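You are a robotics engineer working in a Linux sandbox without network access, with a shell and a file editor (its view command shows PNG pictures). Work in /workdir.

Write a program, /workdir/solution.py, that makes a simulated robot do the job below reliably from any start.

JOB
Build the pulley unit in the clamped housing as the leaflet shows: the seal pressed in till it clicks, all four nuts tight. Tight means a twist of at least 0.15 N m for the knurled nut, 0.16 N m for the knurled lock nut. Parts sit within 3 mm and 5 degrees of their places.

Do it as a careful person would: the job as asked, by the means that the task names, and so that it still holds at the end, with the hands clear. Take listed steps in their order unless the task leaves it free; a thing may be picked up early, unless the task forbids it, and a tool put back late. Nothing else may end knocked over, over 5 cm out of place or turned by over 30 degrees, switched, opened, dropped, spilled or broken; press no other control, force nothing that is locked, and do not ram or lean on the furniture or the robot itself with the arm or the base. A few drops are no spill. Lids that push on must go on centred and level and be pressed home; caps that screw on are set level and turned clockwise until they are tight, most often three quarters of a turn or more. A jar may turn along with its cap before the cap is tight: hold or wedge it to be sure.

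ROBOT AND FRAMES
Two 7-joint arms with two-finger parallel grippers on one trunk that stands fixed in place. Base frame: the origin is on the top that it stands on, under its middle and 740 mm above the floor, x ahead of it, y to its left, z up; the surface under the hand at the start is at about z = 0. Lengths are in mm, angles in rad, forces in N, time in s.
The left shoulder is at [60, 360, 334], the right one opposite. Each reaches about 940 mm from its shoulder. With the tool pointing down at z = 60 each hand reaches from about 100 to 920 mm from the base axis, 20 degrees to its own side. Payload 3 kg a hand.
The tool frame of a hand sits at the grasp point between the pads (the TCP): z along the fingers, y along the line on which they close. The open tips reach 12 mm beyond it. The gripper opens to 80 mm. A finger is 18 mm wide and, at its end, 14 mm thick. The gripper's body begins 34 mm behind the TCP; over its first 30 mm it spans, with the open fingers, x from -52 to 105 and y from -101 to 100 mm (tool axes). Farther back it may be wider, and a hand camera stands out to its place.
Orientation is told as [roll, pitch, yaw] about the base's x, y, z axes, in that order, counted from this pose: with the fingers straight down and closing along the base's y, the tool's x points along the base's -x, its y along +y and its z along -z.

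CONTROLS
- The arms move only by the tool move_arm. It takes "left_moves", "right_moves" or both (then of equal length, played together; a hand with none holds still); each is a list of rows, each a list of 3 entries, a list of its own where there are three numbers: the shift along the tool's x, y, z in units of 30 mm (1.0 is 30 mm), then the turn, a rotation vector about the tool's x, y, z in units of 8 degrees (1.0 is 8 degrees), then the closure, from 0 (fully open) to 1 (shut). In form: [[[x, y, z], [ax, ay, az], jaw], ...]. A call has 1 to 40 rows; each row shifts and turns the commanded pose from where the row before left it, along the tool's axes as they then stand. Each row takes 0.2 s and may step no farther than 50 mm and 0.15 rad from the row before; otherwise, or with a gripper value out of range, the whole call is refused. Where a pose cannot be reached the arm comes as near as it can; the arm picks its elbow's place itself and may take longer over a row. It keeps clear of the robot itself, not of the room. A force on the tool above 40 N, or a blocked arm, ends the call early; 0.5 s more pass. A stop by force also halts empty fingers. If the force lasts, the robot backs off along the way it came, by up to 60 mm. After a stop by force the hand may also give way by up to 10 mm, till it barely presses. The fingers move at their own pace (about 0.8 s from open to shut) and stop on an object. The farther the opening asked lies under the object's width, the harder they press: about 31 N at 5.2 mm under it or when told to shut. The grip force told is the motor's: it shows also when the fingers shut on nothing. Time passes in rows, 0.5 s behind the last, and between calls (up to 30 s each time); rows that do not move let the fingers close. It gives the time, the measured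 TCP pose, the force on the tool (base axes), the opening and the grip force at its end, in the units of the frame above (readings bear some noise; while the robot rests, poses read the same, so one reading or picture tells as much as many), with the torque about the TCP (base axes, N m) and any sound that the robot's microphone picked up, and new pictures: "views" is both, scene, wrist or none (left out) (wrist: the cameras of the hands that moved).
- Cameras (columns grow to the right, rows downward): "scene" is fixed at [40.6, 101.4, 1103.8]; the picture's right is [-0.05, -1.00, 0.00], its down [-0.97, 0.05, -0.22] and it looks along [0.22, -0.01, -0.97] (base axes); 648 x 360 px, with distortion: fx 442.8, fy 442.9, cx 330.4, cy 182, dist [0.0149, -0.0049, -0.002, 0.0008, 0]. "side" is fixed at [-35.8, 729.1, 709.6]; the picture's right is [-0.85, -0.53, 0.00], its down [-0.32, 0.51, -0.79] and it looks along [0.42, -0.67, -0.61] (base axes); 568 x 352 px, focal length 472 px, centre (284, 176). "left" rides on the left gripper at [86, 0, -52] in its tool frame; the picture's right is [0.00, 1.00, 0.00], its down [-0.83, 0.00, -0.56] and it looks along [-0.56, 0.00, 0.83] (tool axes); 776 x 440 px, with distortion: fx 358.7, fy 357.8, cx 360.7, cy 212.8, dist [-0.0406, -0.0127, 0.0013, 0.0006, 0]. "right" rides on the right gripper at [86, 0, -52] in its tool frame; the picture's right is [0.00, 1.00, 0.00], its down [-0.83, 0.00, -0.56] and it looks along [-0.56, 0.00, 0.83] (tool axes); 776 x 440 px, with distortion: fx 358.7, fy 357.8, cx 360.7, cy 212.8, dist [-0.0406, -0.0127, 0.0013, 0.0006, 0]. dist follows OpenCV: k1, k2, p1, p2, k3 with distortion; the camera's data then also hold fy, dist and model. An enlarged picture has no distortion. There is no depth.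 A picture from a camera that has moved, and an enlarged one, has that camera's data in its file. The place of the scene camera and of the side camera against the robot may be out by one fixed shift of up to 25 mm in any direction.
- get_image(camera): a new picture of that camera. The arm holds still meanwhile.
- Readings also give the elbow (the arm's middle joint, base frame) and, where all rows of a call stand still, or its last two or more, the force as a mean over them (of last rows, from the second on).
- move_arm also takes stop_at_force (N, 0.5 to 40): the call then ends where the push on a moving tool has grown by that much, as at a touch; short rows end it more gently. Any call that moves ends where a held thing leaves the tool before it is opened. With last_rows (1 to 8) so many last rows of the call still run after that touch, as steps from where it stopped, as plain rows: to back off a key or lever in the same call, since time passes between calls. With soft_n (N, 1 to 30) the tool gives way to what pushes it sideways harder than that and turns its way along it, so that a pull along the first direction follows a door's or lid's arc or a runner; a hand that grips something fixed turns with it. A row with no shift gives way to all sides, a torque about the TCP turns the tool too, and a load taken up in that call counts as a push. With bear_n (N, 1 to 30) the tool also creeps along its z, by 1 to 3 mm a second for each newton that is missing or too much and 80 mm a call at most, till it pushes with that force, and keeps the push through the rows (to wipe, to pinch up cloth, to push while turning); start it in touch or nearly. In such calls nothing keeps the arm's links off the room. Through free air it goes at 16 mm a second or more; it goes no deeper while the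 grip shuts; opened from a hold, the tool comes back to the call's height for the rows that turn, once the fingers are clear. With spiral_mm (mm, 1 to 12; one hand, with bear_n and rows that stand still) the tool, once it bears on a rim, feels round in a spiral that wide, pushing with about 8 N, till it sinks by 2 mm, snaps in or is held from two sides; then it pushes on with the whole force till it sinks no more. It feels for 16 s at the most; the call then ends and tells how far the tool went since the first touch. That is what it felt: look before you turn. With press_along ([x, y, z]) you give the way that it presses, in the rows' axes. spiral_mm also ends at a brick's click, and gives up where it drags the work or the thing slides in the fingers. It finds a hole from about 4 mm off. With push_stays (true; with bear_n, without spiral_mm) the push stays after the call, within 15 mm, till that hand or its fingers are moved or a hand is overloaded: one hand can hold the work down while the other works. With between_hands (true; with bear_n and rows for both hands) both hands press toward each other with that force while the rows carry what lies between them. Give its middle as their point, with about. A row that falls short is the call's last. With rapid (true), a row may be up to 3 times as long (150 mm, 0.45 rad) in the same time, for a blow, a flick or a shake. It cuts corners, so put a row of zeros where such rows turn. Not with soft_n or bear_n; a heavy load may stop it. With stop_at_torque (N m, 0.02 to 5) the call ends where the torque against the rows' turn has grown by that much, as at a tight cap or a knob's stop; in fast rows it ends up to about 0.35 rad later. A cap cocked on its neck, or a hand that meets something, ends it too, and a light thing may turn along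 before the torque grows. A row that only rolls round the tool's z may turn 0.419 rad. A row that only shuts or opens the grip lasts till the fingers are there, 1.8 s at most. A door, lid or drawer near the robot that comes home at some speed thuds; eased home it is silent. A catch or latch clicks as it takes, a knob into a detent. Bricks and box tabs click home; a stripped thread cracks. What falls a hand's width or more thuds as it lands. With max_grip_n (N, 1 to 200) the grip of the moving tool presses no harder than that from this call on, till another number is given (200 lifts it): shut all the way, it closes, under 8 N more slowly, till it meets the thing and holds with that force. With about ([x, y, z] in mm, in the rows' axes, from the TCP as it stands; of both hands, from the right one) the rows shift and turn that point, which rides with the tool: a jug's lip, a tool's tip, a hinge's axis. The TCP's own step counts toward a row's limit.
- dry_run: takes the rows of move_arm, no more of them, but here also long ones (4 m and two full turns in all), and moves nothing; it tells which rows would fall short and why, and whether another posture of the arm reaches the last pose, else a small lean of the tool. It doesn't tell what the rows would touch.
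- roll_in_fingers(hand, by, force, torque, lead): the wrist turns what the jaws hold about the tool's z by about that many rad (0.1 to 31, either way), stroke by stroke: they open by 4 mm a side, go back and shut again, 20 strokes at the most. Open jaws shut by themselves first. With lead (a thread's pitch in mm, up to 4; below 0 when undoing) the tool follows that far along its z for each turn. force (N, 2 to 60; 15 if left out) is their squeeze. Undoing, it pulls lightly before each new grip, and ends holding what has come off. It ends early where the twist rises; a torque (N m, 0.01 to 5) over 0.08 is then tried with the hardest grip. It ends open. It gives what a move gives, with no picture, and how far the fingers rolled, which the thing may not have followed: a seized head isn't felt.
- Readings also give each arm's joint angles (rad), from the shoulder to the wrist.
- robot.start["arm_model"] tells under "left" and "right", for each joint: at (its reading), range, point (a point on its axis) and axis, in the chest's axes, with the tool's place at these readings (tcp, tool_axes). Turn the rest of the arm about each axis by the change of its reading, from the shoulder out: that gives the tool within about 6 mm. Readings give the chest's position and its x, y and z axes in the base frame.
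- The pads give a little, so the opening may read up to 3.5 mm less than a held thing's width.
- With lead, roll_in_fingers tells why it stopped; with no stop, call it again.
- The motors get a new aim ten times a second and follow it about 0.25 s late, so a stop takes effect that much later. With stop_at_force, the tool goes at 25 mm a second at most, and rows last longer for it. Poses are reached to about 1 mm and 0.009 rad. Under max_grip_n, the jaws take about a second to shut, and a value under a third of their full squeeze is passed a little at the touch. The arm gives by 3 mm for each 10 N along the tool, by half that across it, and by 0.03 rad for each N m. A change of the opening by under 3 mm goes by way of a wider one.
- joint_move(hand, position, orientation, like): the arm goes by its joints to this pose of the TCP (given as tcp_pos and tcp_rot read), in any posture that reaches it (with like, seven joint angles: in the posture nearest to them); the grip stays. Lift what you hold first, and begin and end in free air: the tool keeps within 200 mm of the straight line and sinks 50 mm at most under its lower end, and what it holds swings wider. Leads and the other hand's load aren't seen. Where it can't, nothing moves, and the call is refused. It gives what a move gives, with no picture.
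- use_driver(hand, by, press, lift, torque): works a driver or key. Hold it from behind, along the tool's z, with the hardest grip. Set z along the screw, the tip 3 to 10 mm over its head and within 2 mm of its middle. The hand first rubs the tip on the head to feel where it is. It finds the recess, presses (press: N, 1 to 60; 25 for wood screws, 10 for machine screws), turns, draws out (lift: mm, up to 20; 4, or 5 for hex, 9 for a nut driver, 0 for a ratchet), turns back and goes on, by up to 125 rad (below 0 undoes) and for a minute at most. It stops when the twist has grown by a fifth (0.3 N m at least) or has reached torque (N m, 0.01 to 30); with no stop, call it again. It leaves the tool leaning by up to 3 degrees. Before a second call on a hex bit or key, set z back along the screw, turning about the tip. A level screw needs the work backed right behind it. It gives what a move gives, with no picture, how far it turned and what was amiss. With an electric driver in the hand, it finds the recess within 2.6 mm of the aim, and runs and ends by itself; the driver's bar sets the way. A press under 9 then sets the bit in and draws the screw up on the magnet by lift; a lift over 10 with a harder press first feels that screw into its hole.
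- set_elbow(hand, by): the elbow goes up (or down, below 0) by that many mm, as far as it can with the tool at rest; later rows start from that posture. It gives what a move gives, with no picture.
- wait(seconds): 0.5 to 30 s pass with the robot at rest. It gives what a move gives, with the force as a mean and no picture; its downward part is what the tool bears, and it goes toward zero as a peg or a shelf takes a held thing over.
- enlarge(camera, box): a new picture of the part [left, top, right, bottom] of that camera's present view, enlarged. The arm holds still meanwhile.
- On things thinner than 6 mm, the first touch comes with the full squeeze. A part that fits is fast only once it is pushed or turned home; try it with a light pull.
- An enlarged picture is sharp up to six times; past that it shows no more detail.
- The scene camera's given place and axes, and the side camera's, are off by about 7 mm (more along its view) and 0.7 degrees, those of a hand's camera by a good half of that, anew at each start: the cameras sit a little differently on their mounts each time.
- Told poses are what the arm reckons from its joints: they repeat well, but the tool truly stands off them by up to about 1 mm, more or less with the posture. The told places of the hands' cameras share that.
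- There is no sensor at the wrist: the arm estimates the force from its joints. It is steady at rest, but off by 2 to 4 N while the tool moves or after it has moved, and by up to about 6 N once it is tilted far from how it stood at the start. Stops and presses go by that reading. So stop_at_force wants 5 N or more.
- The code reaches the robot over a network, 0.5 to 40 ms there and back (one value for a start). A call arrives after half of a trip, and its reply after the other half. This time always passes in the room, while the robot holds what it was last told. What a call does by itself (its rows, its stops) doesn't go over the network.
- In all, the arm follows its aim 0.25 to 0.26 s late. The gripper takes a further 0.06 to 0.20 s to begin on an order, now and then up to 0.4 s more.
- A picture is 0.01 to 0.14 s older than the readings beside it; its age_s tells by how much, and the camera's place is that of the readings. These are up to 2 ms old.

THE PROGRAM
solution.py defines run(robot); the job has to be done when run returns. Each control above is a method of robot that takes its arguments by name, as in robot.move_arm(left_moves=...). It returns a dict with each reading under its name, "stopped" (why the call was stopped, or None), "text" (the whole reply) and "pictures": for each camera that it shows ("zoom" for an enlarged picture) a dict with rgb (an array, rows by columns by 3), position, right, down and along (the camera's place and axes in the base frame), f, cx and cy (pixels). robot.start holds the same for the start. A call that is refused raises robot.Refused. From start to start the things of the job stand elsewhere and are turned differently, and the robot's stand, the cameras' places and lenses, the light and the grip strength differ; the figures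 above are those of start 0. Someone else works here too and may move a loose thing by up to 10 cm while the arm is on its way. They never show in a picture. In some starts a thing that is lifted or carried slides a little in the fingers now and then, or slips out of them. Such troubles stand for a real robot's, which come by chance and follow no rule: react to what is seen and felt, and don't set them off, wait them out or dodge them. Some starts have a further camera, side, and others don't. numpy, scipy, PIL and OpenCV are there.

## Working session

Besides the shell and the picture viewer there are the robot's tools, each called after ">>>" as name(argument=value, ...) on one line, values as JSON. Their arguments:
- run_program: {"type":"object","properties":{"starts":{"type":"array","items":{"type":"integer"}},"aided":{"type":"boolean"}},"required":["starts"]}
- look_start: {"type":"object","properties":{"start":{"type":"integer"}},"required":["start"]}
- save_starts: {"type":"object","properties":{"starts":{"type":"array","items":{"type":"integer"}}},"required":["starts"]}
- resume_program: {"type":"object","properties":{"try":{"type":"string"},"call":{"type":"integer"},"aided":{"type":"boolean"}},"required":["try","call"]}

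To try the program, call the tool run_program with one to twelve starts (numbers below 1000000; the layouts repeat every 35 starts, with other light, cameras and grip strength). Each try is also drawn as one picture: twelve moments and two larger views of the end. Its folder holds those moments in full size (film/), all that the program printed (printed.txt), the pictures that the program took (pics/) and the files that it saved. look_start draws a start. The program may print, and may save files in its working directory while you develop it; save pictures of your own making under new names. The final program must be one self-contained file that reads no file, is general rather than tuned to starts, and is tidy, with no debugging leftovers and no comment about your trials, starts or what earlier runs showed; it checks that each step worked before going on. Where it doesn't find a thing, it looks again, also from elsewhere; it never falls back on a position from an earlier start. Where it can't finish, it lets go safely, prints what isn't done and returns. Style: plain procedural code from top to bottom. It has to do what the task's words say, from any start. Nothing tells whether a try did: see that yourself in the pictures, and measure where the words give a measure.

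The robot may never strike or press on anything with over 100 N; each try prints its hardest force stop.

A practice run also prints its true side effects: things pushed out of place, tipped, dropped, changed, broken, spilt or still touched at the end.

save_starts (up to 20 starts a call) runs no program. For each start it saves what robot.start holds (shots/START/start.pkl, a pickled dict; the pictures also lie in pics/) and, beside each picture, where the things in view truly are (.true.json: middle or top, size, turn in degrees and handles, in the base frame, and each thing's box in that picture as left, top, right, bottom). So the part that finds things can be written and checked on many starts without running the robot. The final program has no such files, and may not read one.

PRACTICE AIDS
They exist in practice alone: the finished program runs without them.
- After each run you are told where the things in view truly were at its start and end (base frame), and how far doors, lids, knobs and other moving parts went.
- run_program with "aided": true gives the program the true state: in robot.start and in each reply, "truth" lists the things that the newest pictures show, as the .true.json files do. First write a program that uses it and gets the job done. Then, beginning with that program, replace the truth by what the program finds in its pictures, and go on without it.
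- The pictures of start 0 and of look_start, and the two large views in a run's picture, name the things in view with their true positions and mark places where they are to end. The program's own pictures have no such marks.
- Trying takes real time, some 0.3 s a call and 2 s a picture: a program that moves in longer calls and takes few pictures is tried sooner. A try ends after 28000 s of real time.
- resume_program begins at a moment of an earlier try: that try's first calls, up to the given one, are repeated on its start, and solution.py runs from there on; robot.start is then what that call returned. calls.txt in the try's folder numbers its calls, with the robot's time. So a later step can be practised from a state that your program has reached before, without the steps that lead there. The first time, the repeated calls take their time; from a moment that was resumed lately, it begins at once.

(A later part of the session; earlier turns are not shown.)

View /workdir/tmp/t.png

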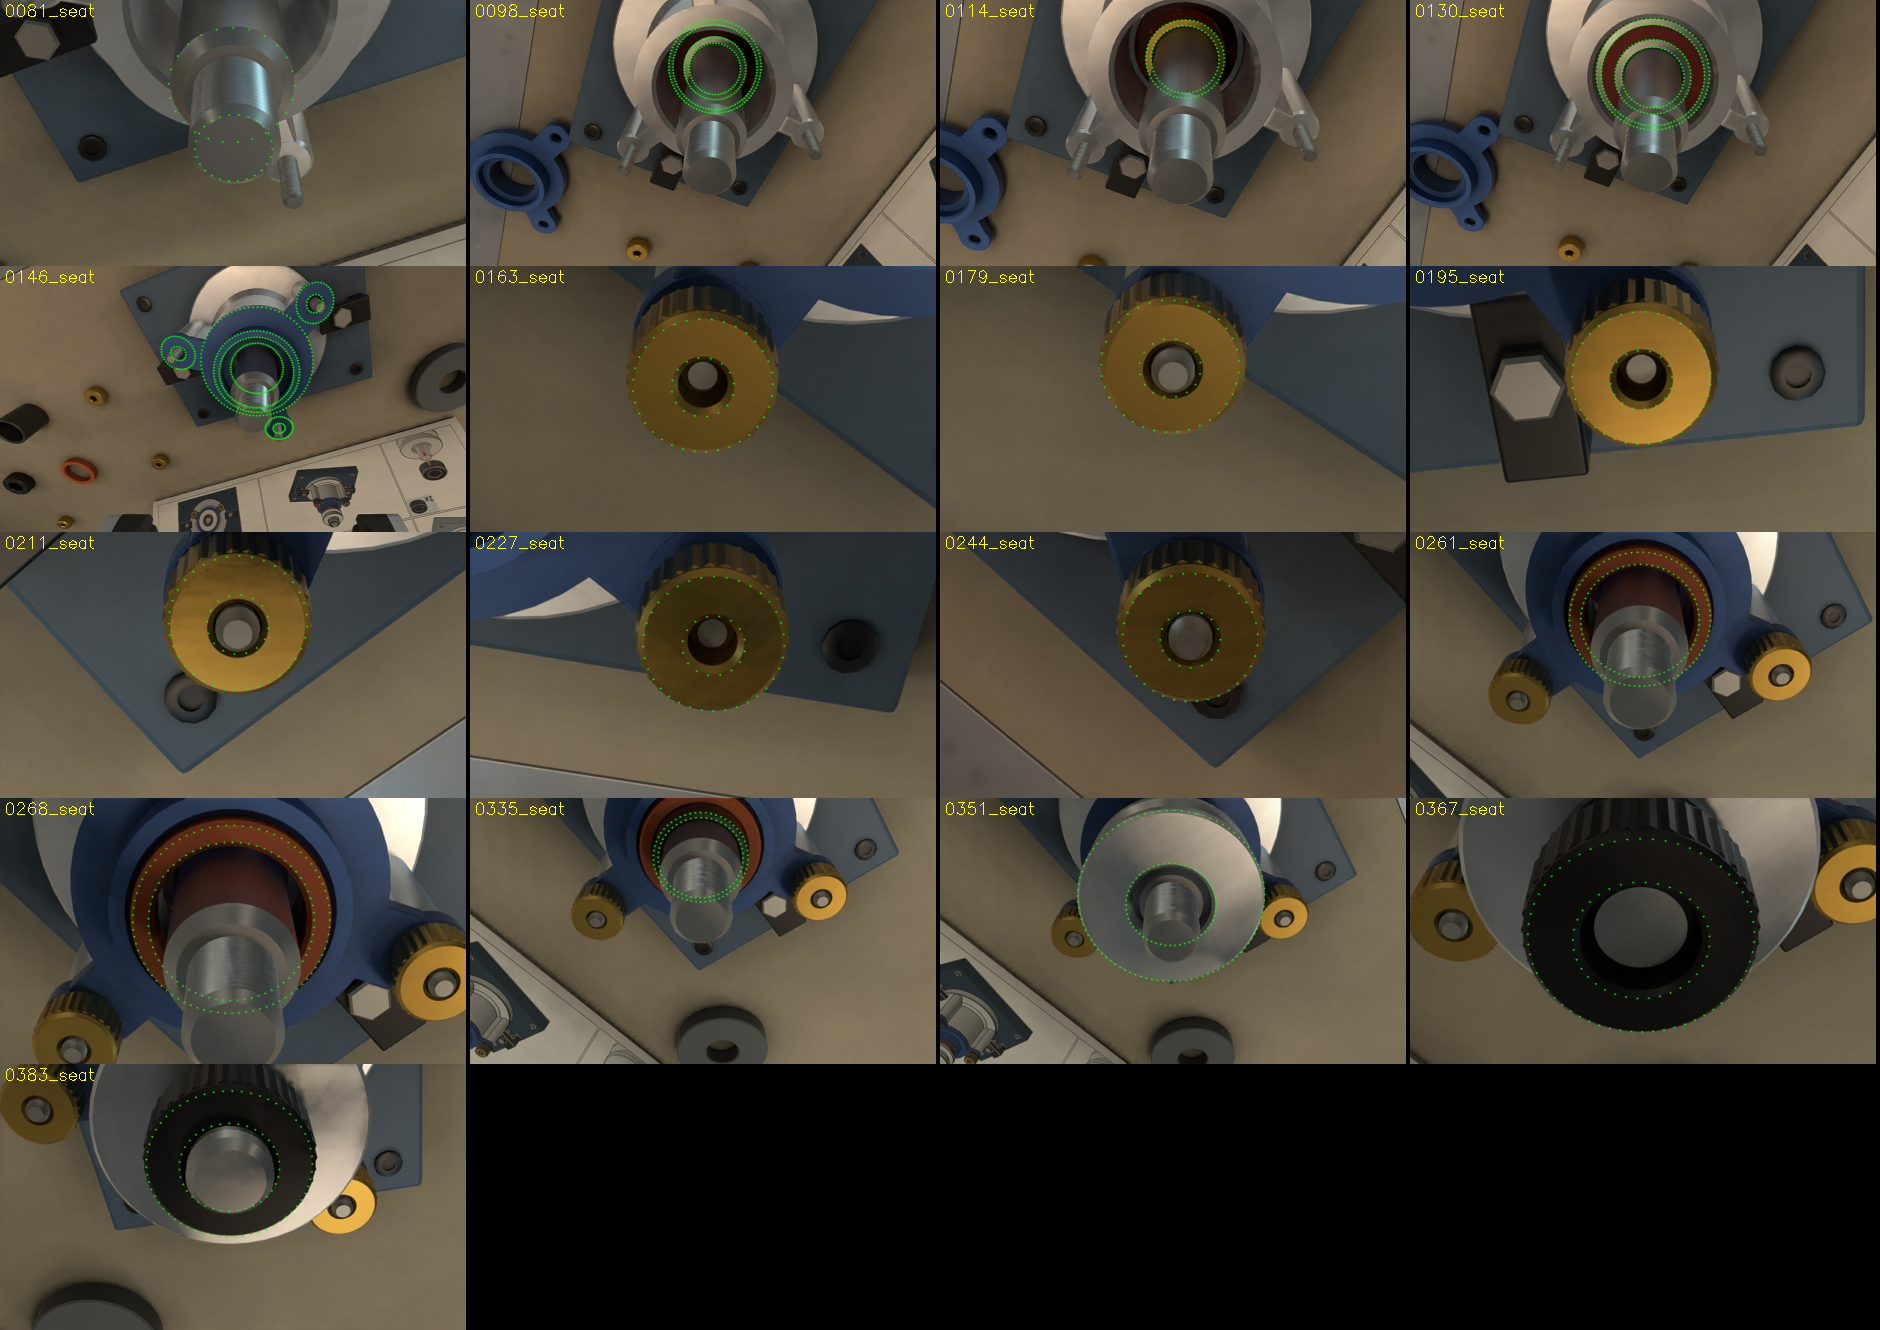

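```bash
cd /workdir; ls; ls dev dev/src; wc -l dev/src/*.py; cat dev/src/10_head.py dev/src/20_motion.py
```

```text
dev
pics
runs
shots
solution.py
start0
tmp
dev:
base.py
core.py
dbg.py
fitdev.py
io_.py
last.sh
mk.sh
mock.py
mock_stubs.py
mont.py
off.py
show.sh
src
truth.py

dev/src:
10_head.py
20_motion.py
30_vision.py
40_survey.py
50_grasp.py
60_build.py
  100 dev/src/10_head.py
  182 dev/src/20_motion.py
  125 dev/src/30_vision.py
  103 dev/src/40_survey.py
  126 dev/src/50_grasp.py
  132 dev/src/60_build.py
  768 total
"""Builds the pulley unit in the clamped housing, step by step as the leaflet shows.

Lengths are in mm, angles in rad. A stance is a hand's [x, y, z, yaw, pitch].
A model is an array of edge points of a thing, each with its tangent.
"""
import cv2
import numpy as np
from scipy.spatial.transform import Rotation

HANDS = ('left', 'right')
SIDE = {'left': 1, 'right': -1}
SHOULDER = {hand: np.array([60., 360 * SIDE[hand], 334]) for hand in HANDS}
YAW_RANGE = {'left': (-3.5, 1.9), 'right': (-1.9, 3.5)}     # counted from the line shoulder-hand
DOWN = np.diag([-1., 1, -1])
UP = np.array([0, 0, 1.])
FLAT = np.array([1., 1, 0])

# For each kind: the diameter where it is gripped, its height, and the TCP's height over its underside.
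SIZE = {'shaft': (25, 146, 118), 'bearing': (52, 15, 17), 'spacer': (33, 16, 18), 'cover': (52, 24, 27),
        'nut': (20, 12, 15), 'seal': (42, 10, 15), 'sleeve': (31, 36, 36), 'pulley': (58, 20, 15),
        'lock nut': (32, 14, 15), 'holder': (72, 16, 0)}
# A radius on its top face, and the colour there: the logarithms of red/green, blue/green and green/100.
LOOKS = {'shaft': (4, .03, -.03, .3), 'bearing': (19.8, .84, -.15, -.65), 'spacer': (15, .22, -.6, .15),
         'cover': (24.2, -.25, .33, -.45), 'nut': (6.6, .28, -.8, .1), 'seal': (18.7, .7, -.47, -.43),
         'sleeve': (14.3, .08, -.1, -.8), 'pulley': (21, .03, -.03, .6), 'lock nut': (12.2, .1, -.07, -1.1),
         'holder': (25, .03, -.03, -.3)}
COUNT = {**dict.fromkeys(SIZE, 1), 'bearing': 2, 'nut': 3}
STUD_ANGLES = np.radians([0, 120, -120])
STUDS = np.array([[50 * np.cos(a), 50 * np.sin(a), 0] for a in STUD_ANGLES])

# The hand as balls in the tool's frame (x, y, z, radius): a finger from its pad outward, and the rest.
FINGER = np.array([[-4, 7, 7, 7], [4, 7, 7, 7], [0, 7, -5, 9], [0, 17, -24, 11]])
BODY = np.array([[0, y, z, 20] for y in range(-84, 85, 24) for z in (-53, -72, -90)]
                + [[-40, y, z, 15] for y in (-6, 6) for z in (-54, -70)] + [[0, 0, z, 46] for z in range(-260, -130, 30)]
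                + [[93, 0, -65, 21], [45, 0, -87, 9], [65, 0, -79, 9], [0, -68, -127, 23], [0, 88, -115, 14]], float)
# The housing with all on it but the pulley, as upright rounded blocks: x, y, half sides, radius, height.
BLOCKS = np.array([[0, 0, 70, 95, 0, 25], [0, 0, 12, 97, 0, 49], [0, 0, 0, 0, 58, 35], [0, 0, 0, 0, 36, 95],
                   [0, 0, 0, 0, 27, 110], [0, 0, 0, 0, 16, 135], [0, 0, 0, 0, 8, 158]]
                  + [[x, y, 0, 0, 11, 110] for x, y, _ in STUDS])

rig = {}        # the robot, its last readings and what is known of its hands
world = {}      # what has been seen on the table


class Trouble(Exception):
    """A step cannot be done."""


# ---------------------------------------------------------------- geometry and models

def unit(v):
    return v / np.linalg.norm(v, axis=-1, keepdims=True)


def turn(yaw, pitch=0.):
    angles = np.stack(np.broadcast_arrays(pitch, yaw), -1)
    return Rotation.from_euler('yz', angles.reshape(-1, 2)).as_matrix().reshape(*angles.shape[:-1], 3, 3)


def nearest(angle, to, period=2 * np.pi):
    return angle + period * np.round((to - angle) / period)


def circle(r, z, x=0, y=0):
    a = np.linspace(0, 2 * np.pi, int(np.clip(r * 4, 12, 90)), endpoint=False)
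    return np.c_[x + r * np.cos(a), y + r * np.sin(a), np.full(len(a), z), -np.sin(a), np.cos(a), 0 * a]


def rings(z, *radii):
    return np.vstack([circle(r, z) for r in radii])


def line(a, b, n):
    a, b = np.array(a, float), np.array(b, float)
    return np.c_[np.linspace(a, b, 2 * n + 1)[1::2], np.tile(unit(b - a), (n, 1))]


def polygon(corners, n):
    return np.vstack([line(a, b, n) for a, b in zip(corners, corners[1:] + corners[:1])])


def placed(model, at, R=np.eye(3)):
    return np.c_[model[:, :3] @ R.T + at, model[:, 3:] @ R.T]


HOUSING = np.vstack(
    [rings(88, 36, 28), circle(58, 34.8), polygon([[70, 95, 22], [-70, 95, 22], [-70, -95, 22], [70, -95, 22]], 20)]
    + [circle(r, z, x, y) for x, y, _ in STUDS for r, z in ((2, 109), (7, 88))]
    + [circle(6, 24.2, x, y) for x in (-55, 55) for y in (-80, 80)]
    + [polygon([[7.6 * np.cos(a), y + 7.6 * np.sin(a), 47.7] for a in np.arange(6) * np.pi / 3], 3)
       for y in (-68, 68)])
LEAFLET = polygon([[0, 211, 0], [0, -211, 0], [145, -211, 258], [145, 211, 258]], 8)
MODEL = {'shaft': np.vstack([circle(6.5, 146), circle(12.5, 122.5)[::2], circle(16, 24)[::3]]),
         'bearing': rings(15, 25, 22.8, 16.8, 13.8), 'spacer': rings(16, 16, 13.8), 'nut': rings(12, 9.2, 4.1),
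         'seal': rings(10, 20.3, 17.1), 'sleeve': rings(36, 15.1, 13.6), 'pulley': rings(20, 28.2, 13.75),
         'lock nut': rings(14, 15.2, 9.2), 'holder': rings(16, 35.3, 13.9),
         'cover': np.vstack([rings(24, 26, 22.5), circle(36, 12), circle(16.7, 14.5)]
                            + [circle(r, 12, x, y) for x, y, _ in STUDS for r in (10.4, 4.6)])}


# ---------------------------------------------------------------- moving

def act(control, **arguments):
    reply = getattr(rig['robot'], control)(**arguments)
    rig['read'].update(reply)
    return reply


def pose(hand):
    """The TCP's measured place and axes."""
    read = rig['read']
    return np.array(read[hand + '_tcp_pos']), Rotation.from_euler('xyz', read[hand + '_tcp_rot']).as_matrix() @ DOWN


def bearing_from(hand, at):
    """The direction from a hand's shoulder to a place."""
    return np.arctan2(at[1] - SHOULDER[hand][1], at[0] - SHOULDER[hand][0])


def stance(hand):
    """The hand's measured stance, its yaw counted as far round as the wrist is wound."""
    at, (_, pitch, yaw) = pose(hand)[0], rig['read'][hand + '_tcp_rot']
    return np.r_[at, nearest(yaw, bearing_from(hand, at) + SIDE[hand] * rig['read'][hand + '_joint angles'][6]), pitch]


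def tool_axes(s):
    return turn(s[..., 3], s[..., 4]) @ DOWN


def lifted(s, by):
    return s + [0, 0, by, 0, 0]


def backed(s, by):
    return s - np.r_[by * tool_axes(s)[:, 2], 0, 0]


def between(stances, pace, twist):
    """Small steps along straight lines through the stances."""
    steps = []
    for a, b in zip(stances, stances[1:]):
        n = np.ceil(max(np.linalg.norm(b[:3] - a[:3]) / pace, np.linalg.norm(b[3:] - a[3:]) / twist, 1))
        steps += list(np.linspace(a, b, int(n) + 1)[1:])
    return np.array(steps)


def row(hand, roll=0., width=None):
    """A row that stays in place, but may roll the hand clockwise or set its opening."""
    if width is not None:
        rig['width'][hand] = min(width, 80)
    return [[0, 0, 0], [0, 0, float(roll / np.radians(8))], float(1 - rig['width'][hand] / 80)]


def rows_through(hand, goals, pace, twist):
    (at, R), rows = pose(hand), []
    for s in between([stance(hand), *goals], pace, twist):
        Q = tool_axes(s)
        rows.append([(R.T @ (s[:3] - at) / 30).tolist(),
                     (Rotation.from_matrix(R.T @ Q).as_rotvec() / np.radians(8)).tolist(), row(hand)[2]])
        at, R = s[:3], Q
    return rows


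def play(hand, rows, **options):
    for i in range(0, len(rows), 40):
        reply = act('move_arm', **{hand + '_moves': rows[i:i + 40]}, **options)
        if reply['stopped']:
            break
    return reply


def move(hand, *goals, pace=40, twist=.13, rest=1, **options):
    return play(hand, rows_through(hand, goals, pace, twist) + [row(hand)] * rest, **options)


def set_jaws(hand, width):
    """Opens or shuts the fingers; gives the opening that they reach."""
    return play(hand, [row(hand, width=width), row(hand)])[hand + '_width']


def reachable(hand, goals):
    rows = rows_through(hand, goals, 150, .8)
    return len(rows) <= 40 and 'short' not in rig['robot'].dry_run(**{hand + '_moves': rows})['text']


def downward(hand):
    return (pose(hand)[1].T @ -UP).tolist()


# ---------------------------------------------------------------- keeping clear

def discs(part):
    """The room that a part takes up, as upright cylinders: x, y, radius, height."""
    width, height, _ = SIZE[part['kind']]
    shape = np.array({'cover': [[0, 0, 36, 24]] + [[x, y, 11, 12] for x, y, _ in STUDS], 'shaft': [[0, 0, 16, 146]]
                      }.get(part['kind'], [[0, 0, width / 2, height]]), float)
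    return np.c_[shape[:, :2] @ turn(part['yaw'])[:2, :2].T + part['at'][:2], shape[:, 2:]]


def gap(points, parts):
    """The distance from points to the nearest of some parts, the housing and the leaflet."""
    pulley = [] if world['left']['pulley'] else [[0, 0, 0, 0, 29, 139]]
    blocks = np.array([*np.array([*BLOCKS, *pulley]) + np.r_[world['housing'], 0, 0, 0]]
                      + [[*disc[:2], 0, 0, *disc[2:]] for part in parts for disc in discs(part)])
    aside = np.linalg.norm(np.maximum(abs(points[..., None, :2] - blocks[:, :2]) - blocks[:, 2:4], 0), axis=-1)
    aside, above = aside - blocks[:, 4], points[..., None, 2] - blocks[:, 5]
    low = np.where((aside > 0) & (above > 0), np.hypot(aside, above), np.maximum(aside, above)).min(-1)
    x, y, z = np.moveaxis((points - world['leaflet'][0]) @ turn(world['leaflet'][1]), -1, 0)
    return np.minimum(low, np.max([abs(y) - 212, .49 * z - .87 * x, z - 267], 0))


def arm_shape(hand, stances):
    """The wrist joint's place and whether the arm is at ease: neither folded up, stretched, nor leaning back."""
    along = tool_axes(stances)[..., 2]
    flange = stances[..., :3] - 207 * along - SHOULDER[hand]
    outward = flange * FLAT
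    wrist = flange - 88 * unit(outward - along * (outward * along).sum(-1, keepdims=True))
    span = np.linalg.norm(wrist, axis=-1)
    rise = np.arcsin(wrist[..., 2] / span) + np.arccos(np.clip((span ** 2 - 47600) / (653 * span), -1, 1))
    return wrist + SHOULDER[hand], (span > 208) & (span < 700) & (327 * np.cos(rise) > -110)


def clearance(hand, stances, width=None, skip=None):
    """The least room that the hand and its wrist have in each stance; given a width, also the fingers and their load."""
    balls, load = [*BODY], rig['load'][hand]
    if width:
        balls += [(ball + [0, width / 2, 0, 0]) * [1, side, 1, 1] for ball in FINGER for side in (-1, 1)]
    if width and load:
        rim = circle(61 if load['kind'] == 'cover' else SIZE[load['kind']][0] / 2, 0)[::6]
        balls += [[*point, 1] for point in [load['at'], *placed(rim, load['at'], load['axes'])[:, :3]]]
    balls, parts = np.array(balls), [part for part in world['parts'] if part is not skip]
    centres = stances[:, None, :3] + balls[:, :3] @ np.swapaxes(tool_axes(stances), 1, 2)
    return np.minimum((gap(centres, parts) - balls[:, 3]).min(1), gap(arm_shape(hand, stances)[0], parts) - 60)


def raised(hand, s, height):
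    """The stance brought up to a height, and out from the shoulder as far as the arm needs."""
    s = np.r_[s[:2], max(s[2], height), s[3:]]
    outward = np.r_[unit(s[:2] - SHOULDER[hand][:2]), 0, 0, 0]
    return next((s + by * outward for by in range(0, 260, 10) if arm_shape(hand, s + by * outward)[1]), s)


def route(hand, goal):
    """The lowest clear way to a stance: up, round the shoulder, and down."""
    here, ways = stance(hand), []
    for height in (70, 150, 210, 270, 330):
        a, b = raised(hand, here, height), raised(hand, goal, height)
        arc, hub = np.linspace(a, b, int(np.linalg.norm(b[:2] - a[:2]) / 120) + 2), SHOULDER[hand][:2]
        radii = np.linspace(np.linalg.norm(a[:2] - hub), np.linalg.norm(b[:2] - hub), len(arc))
        arc[:, :2] = hub + unit(arc[:, :2] - hub) * radii[:, None]
        way = [raised(hand, s, 0) for s in arc] + [goal]
        steps = between([here, here, *way], 12, .12)
        room, count = clearance(hand, steps, rig['read'][hand + '_width'] + 1), np.arange(len(steps))
        wanted = np.minimum(np.minimum(room[0] + 2 * count, room[-1] + 2 * count[::-1]) - 3, 18)
        ways.append((min((room - wanted).min(), 0), -height, way))
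    return max(ways, key=lambda option: option[:2])[2]


def travel(hand, goal):
    """Takes the hand through free air to a stance; tells whether it is there."""
    reply = move(hand, *route(hand, goal), rest=2)
    return not reply['stopped'] and np.linalg.norm(pose(hand)[0] - goal[:3]) < 15


def park(hand):
    y = SIDE[hand] * np.clip(450 + SIDE[hand] * world['housing'][1], 380, 520)
    goal = np.array([470, y, 330, -1.57 * SIDE[hand], 0])
    if np.linalg.norm(pose(hand)[0] - goal[:3]) > 20:
        travel(hand, goal)


def make_way_for(hand):
    park(HANDS[hand == 'left'])


def wrist_yaws(hand, place, yaws, margin=0):
    """Those of the yaws, give or take whole turns, that the wrist can take at a place; the easiest first."""
    ahead, (low, high) = bearing_from(hand, place), YAW_RANGE[hand]
    yaws = np.add.outer(yaws, 2 * np.pi * np.arange(-1, 2)).ravel() - ahead
    return [ahead + yaw for yaw in sorted(yaws, key=abs) if low + margin <= yaw <= high - margin]
```

```bash
cd /workdir; cat dev/src/30_vision.py dev/src/40_survey.py
```

```text
# ---------------------------------------------------------------- seeing

def camera_axes(raw):
    return np.array([raw['right'], raw['down'], raw['along']], float).T


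def project(pic, points, fix=None):
    """Pixel places of points; fix is the shift (mm) and turn (0.01 rad) of the camera on its mount."""
    fix = rig['fix'][pic['hand']] if fix is None else fix
    q = ((points - pic['at']) @ pic['axes'] - fix[:3]) @ Rotation.from_rotvec(fix[3:] / 100).as_matrix().T
    return q[..., :2] / np.maximum(q[..., 2:], 1) * pic['f'] + pic['centre'] - .5


def enlarged(hand, box):
    raw = act('enlarge', camera=hand, box=[int(round(v)) for v in box])['pictures']['zoom']
    return {'hand': hand, 'at': np.array(raw['position'], float), 'axes': camera_axes(raw), 'f': raw['f'],
            'centre': np.array([raw['cx'], raw['cy']]), 'rgb': raw['rgb'],
            'soft': cv2.GaussianBlur(np.sqrt(raw['rgb'].astype(np.float32) + 4) * 16, (0, 0), .8)}


def shoot(hand, points, margin=8):
    """A picture from the hand's camera, enlarged on some points."""
    mount, (at, R) = rig['mount'][hand], pose(hand)
    uv = project({**mount, 'at': at + R @ mount['at'], 'axes': R @ mount['axes']}, points)
    size, low, high = mount['size'], uv.min(0) - margin, uv.max(0) + margin
    half = size / 2 * np.clip(((high - low) / size).max(), 1 / 6, 1)
    middle = np.clip((low + high) / 2, half, size - half)
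    return enlarged(hand, np.r_[middle - half, middle + half])


def shoot_all(hand):
    """The hand camera's whole view, as four enlarged pictures that overlap."""
    size = np.tile(rig['mount'][hand]['size'], 2)
    return [enlarged(hand, size * [x, y, x + .53, y + .53]) for y in (0, .47) for x in (0, .47)]


def edge_field(pic, corner, size, step, signed):
    """The edges of a level plane seen from above, as complex numbers: toward the light, or twice their direction."""
    cells = np.float32([[0, 0, 0], [0, size[1], 0], [size[0], 0, 0], [*size, 0]])
    warp = cv2.getPerspectiveTransform(np.float32(project(pic, corner + cells * step)), cells[:, [1, 0]].copy())
    image = cv2.warpPerspective(pic['soft'], warp, (int(size[1]), int(size[0])), borderValue=(np.nan,) * 3)
    image = cv2.GaussianBlur(image, (5, 5), .8) / 8
    slopes = [cv2.Sobel(layer, -1, 0, 1) + 1j * cv2.Sobel(layer, -1, 1, 0) for layer in cv2.split(image)]
    edges = sum(slope / 3 if signed else slope * slope for slope in slopes)
    shown = np.isfinite(edges)
    edges = np.where(shown, edges, 0)
    return edges / (abs(edges) + 4), shown


def match(pics, model, centre, reach, step, yaws=(0,), signed=False):
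    """How well a model's edges are seen, for each yaw and each place of a grid round centre; and the grid's corner."""
    n, k = (np.ones(2) * reach / step).astype(int), int(np.linalg.norm(model[:, :2], axis=1).max() / step) + 2
    scores, corner = np.zeros((len(yaws), *(2 * n + 1)), np.float32), centre - np.r_[n, 0] * step
    for z in np.unique(model[:, 2]):
        fields, shown = zip(*(edge_field(pic, corner + [-k * step, -k * step, z], 2 * (n + k) + 1, step, signed)
                              for pic in pics))
        field = sum(fields) / np.maximum(np.float32(sum(shown)), 1)
        for score, yaw in zip(scores, yaws):
            edges, kernel = placed(model[model[:, 2] == z], 0, turn(yaw)), np.zeros((2 * k + 1, 2 * k + 1), complex)
            normals = unit(edges[:, 3:5]) @ [1j, -1]
            np.add.at(kernel, tuple((edges[:, :2] / step + k).round().astype(int).T), normals ** (1 if signed else 2))
            for half in (np.real, np.imag):
                score += cv2.matchTemplate(np.float32(half(field)), np.float32(half(kernel)), cv2.TM_CCORR)
    return scores / len(model), corner


def search(pics, model, centre, reach, step, yaws=(0,), signed=False):
    """The best match: its score, place and yaw."""
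    scores, corner = match(pics, model, centre, reach, step, yaws, signed)
    turned, i, j = np.unravel_index(scores.argmax(), scores.shape)
    return float(scores.max()), corner + np.array([i, j, 0]) * step, yaws[turned]


def colour_likeness(pics, kind, at):
    """How well the colour on top of a thing at a place suits its kind, from 0 to 1."""
    radius, *expected = LOOKS[kind]
    likeness = [0]
    for pic in pics:
        u, v = project(pic, circle(radius, SIZE[kind][1])[:, :3] + at).round().astype(int).T
        if min(u.min(), v.min()) >= 0 and u.max() < pic['rgb'].shape[1] and v.max() < pic['rgb'].shape[0]:
            r, g, b = np.median(pic['rgb'][v, u], 0) + 1.
            likeness.append(np.exp(-.5 * (((np.log([r / g, b / g, g / 100]) - expected) / [.25, .3, 1]) ** 2).sum()))
    return max(likeness)


def edge_offsets(pic, uv, normals, reach):
    """How far along its normal each point finds an edge, and with what weight."""
    along, steps = normals[:, ::-1] * [-1, 1], np.arange(-reach - 1, reach + 1.01, .5)
    profile = 0
    for aside in (-2, 0, 2):
        q = (uv[:, None] + normals[:, None] * steps[:, None] + aside * along[:, None]).astype(np.float32)
        profile += cv2.remap(pic['soft'], q[..., 0], q[..., 1], cv2.INTER_LINEAR, borderMode=cv2.BORDER_REPLICATE) / 3
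    slope, steps = np.linalg.norm(profile[:, 2:] - profile[:, :-2], axis=2), steps[2:-2]
    before, peak, after = slope[:, :-2], slope[:, 1:-1], slope[:, 2:]
    worth = (peak >= after) * (peak > before) * np.minimum(peak, 15) * np.exp(-.5 * (steps / (.6 * reach)) ** 2)
    best = np.arange(len(uv)), worth.argmax(1)
    before, peak, after = before[best], peak[best], after[best]
    offsets = steps[best[1]] + .25 * (before - after) / np.minimum(before - 2 * peak + after, -1e-6)
    shown = ((uv > 3) & (uv < np.array(pic['soft'].shape[1::-1]) - 4)).all(1)
    return np.clip(offsets, -reach, reach), (worth[best] > 0) * (peak > 3) * shown * np.minimum(peak / 10, 1)


def fit(pics, shape, start, spread, reaches=(6, 4, 3, 2, 2)):
    """Refines the numbers x until the model shape(x) lies on the pictures' edges; gives x and the share that does."""
    start, spread = np.array(start, float), np.array(spread, float)
    x = start.copy()

    def pixels(x, ahead=0.):
        model, fix = shape(x)
        return np.stack([project(pic, model[:, :3] + ahead * model[:, 3:], fix) for pic in pics])

    for reach in reaches:
        uv = pixels(x)
        normals = unit(pixels(x, .1) - uv + 1e-9)[..., ::-1] * [1, -1]
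        offsets, weights = np.hstack([edge_offsets(pic, *edge, reach) for pic, *edge in zip(pics, uv, normals)])
        slopes = np.stack([((pixels(x + 1e-3 * e) - uv) * normals).sum(-1).ravel() * 1e3 for e in np.eye(len(x))], 1)
        change = np.zeros(len(x))
        for _ in range(8):
            w = weights / (1 + ((slopes @ change - offsets) / (reach / 4)) ** 2) ** 2
            change = np.linalg.solve(slopes.T @ (slopes * w[:, None]) + np.diag(spread ** -2),
                                     slopes.T @ (w * offsets) - (x - start) / spread ** 2)
        x += change
    return x, float(np.mean((weights > 0) & (abs(slopes @ change - offsets) < 1.2)))


# ---------------------------------------------------------------- finding things

def wake(robot):
    rig.update(robot=robot, read=dict(robot.start), width={}, mount={}, fix={}, load={}, axis={})
    world.update(parts=[], left=dict(COUNT), surveys=0)
    for hand in HANDS:
        raw = robot.start['pictures'].get(hand) or act('get_image', camera=hand)['pictures'][hand]
        at, R = pose(hand)
        rig['mount'][hand] = {'hand': hand, 'at': R.T @ (raw['position'] - at), 'axes': R.T @ camera_axes(raw),
                              'f': raw['f'], 'centre': np.array([raw['cx'], raw['cy']]),
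                              'size': np.array(raw['rgb'].shape[1::-1])}
        rig['width'][hand], rig['fix'][hand], rig['load'][hand] = 80, np.zeros(6), None


def overview():
    """Views of the whole table from high above, from somewhat other places each time."""
    views, shift = [], (0, -60, 40)[world['surveys'] % 3]
    world['surveys'] += 1
    for hand in HANDS:
        rig['width'][hand] = 80
        move(hand, raised(hand, stance(hand), 340), np.array([530, 380 * SIDE[hand], 400, 0, .5]))
    for hand in HANDS:
        for x, y in ((530, 130), (345, 130), (345, 380), (530, 380)):
            move(hand, np.array([x + abs(shift) / 3, (y + shift) * SIDE[hand], 400, 0, .6]), rest=2)
            views.append(shoot_all(hand))
    return views


def find_fixtures(views):
    """Finds the housing and the leaflet; tells whether both are seen."""
    pics = sum(views, [])
    housing, world['housing'], _ = search(pics, HOUSING, np.array([330., 0, 0]), (150, 300), 2.5)
    leaflet, *world['leaflet'] = search(pics, LEAFLET, np.array([530., 0, 0]), (160, 320), 4,
                                        np.radians(range(-20, 21)), signed=True)
    log('fixtures', housing, world['housing'], leaflet, *world['leaflet'])
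    return min(housing, leaflet) > .2


def calibrate(hand):
    """Looks at the housing from all round, and so learns how the camera sits and where this arm finds the axis."""
    make_way_for(hand)
    axis, pics = world['housing'], []
    ahead = bearing_from(hand, axis)
    for yaw, pitch, out, z in ((0, .6, 60, 260), (-1.2, 0, 0, 185), (.4, 0, 0, 185), (1.9, 0, 0, 185), (3.2, 0, 0, 185)):
        travel(hand, np.r_[axis + turn(ahead) @ [out, 0, z], ahead - SIDE[hand] * yaw, pitch])
        pics.append(shoot(hand, HOUSING[:, :3] + axis))
    axis = np.mean([search([pic], HOUSING, axis, 20, 1)[1] for pic in pics], 0)
    x, share = fit(pics, lambda x: (placed(HOUSING, x[6:9], turn(x[9] / 100)), x[:6]), np.r_[np.zeros(6), axis, 0],
                   [3, 3, 3, .5, .5, .5, 3, 3, .5, 1], (24, 20, 16, 12, 8, 6, 4, 3, 2, 2))
    rig['fix'][hand], rig['axis'][hand], world['housing'] = x[:6], x[6:9] * FLAT, x[6:9] * FLAT
    log('cal', hand, x, share)
    return share > .4


def sightings(views, kind):
    """Places on the table where at least two views seem to show a part of this kind, each with its merit."""
    model, pics, found = MODEL[kind][MODEL[kind][:, 2] > 12 * (kind == 'cover')], sum(views, []), []
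    scores, corners = zip(*(match(view, model, np.array([360., -50, 0]), (330, 640), 1.5) for view in views))
    scores = np.sort([cv2.dilate(score[0], np.ones((2, 2))) for score in scores], 0)[-2:].mean(0)
    for i, j in np.argwhere((scores == cv2.dilate(scores, np.ones((11, 11)))) & (scores > .28)):
        at = corners[0] + np.array([i - .5, j - .5, 0]) * 1.5
        if gap(at, []) > 8:
            found.append({'kind': kind, 'at': at, 'yaw': 0, 'merit': scores[i, j] * colour_likeness(pics, kind, at)})
    return found


def find_parts(views):
    """Notes the parts that lie on the table; where sightings overlap, the better and the larger one wins."""
    parts = world['parts'] = []
    found = [part for kind in SIZE if world['left'][kind] for part in sightings(views, kind) if part['merit'] > .3]
    for part in sorted(found, key=lambda part: -part['merit'] - SIZE[part['kind']][0] / 300):
        kind = part['kind']
        if (sum(other['kind'] == kind for other in parts) < world['left'][kind]
                and gap(part['at'], parts) > SIZE[kind][0] / 2 - 6):
            if kind == 'cover':
                part['yaw'] = search(sum(views, []), MODEL[kind], part['at'], 3, 1, np.radians(range(-60, 60, 3)))[2]
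            parts.append(part)
            log('part', kind, part['at'], part['yaw'], part['merit'])


def survey():
    for _ in range(3):
        views = overview()
        if find_fixtures(views) and all(calibrate(hand) for hand in HANDS) and find_fixtures(views):
            world['housing'] = np.mean(list(rig['axis'].values()), 0)
            keep(views)
            return find_parts(views)
    raise Trouble('the housing and the leaflet cannot be made out')


def locate(hand, part):
    """Finds a part's exact place from close above; tells whether it is still there."""
    model, spins = MODEL[part['kind']], np.radians(range(-60, 60, 2)) if part['kind'] == 'cover' else (0,)
    pic = shoot(hand, model[:, :3] + part['at'], 30)
    score, at, yaw = search([pic], model, part['at'], 10, .4, spins)
    x, share = fit([pic], lambda x: (placed(model, x[:3], turn(x[3] / 100)), None), np.r_[at, 100 * yaw],
                   [1, 1, .1, 2 if len(spins) > 1 else .001])
    log('locate', part['kind'], score, x, share, x[:3] - part['at'])
    draw(pic, placed(model, x[:3], turn(x[3] / 100)), '#loc.jpg')
    part.update(at=x[:3] * FLAT, yaw=x[3] / 100)
    return score > .4
```

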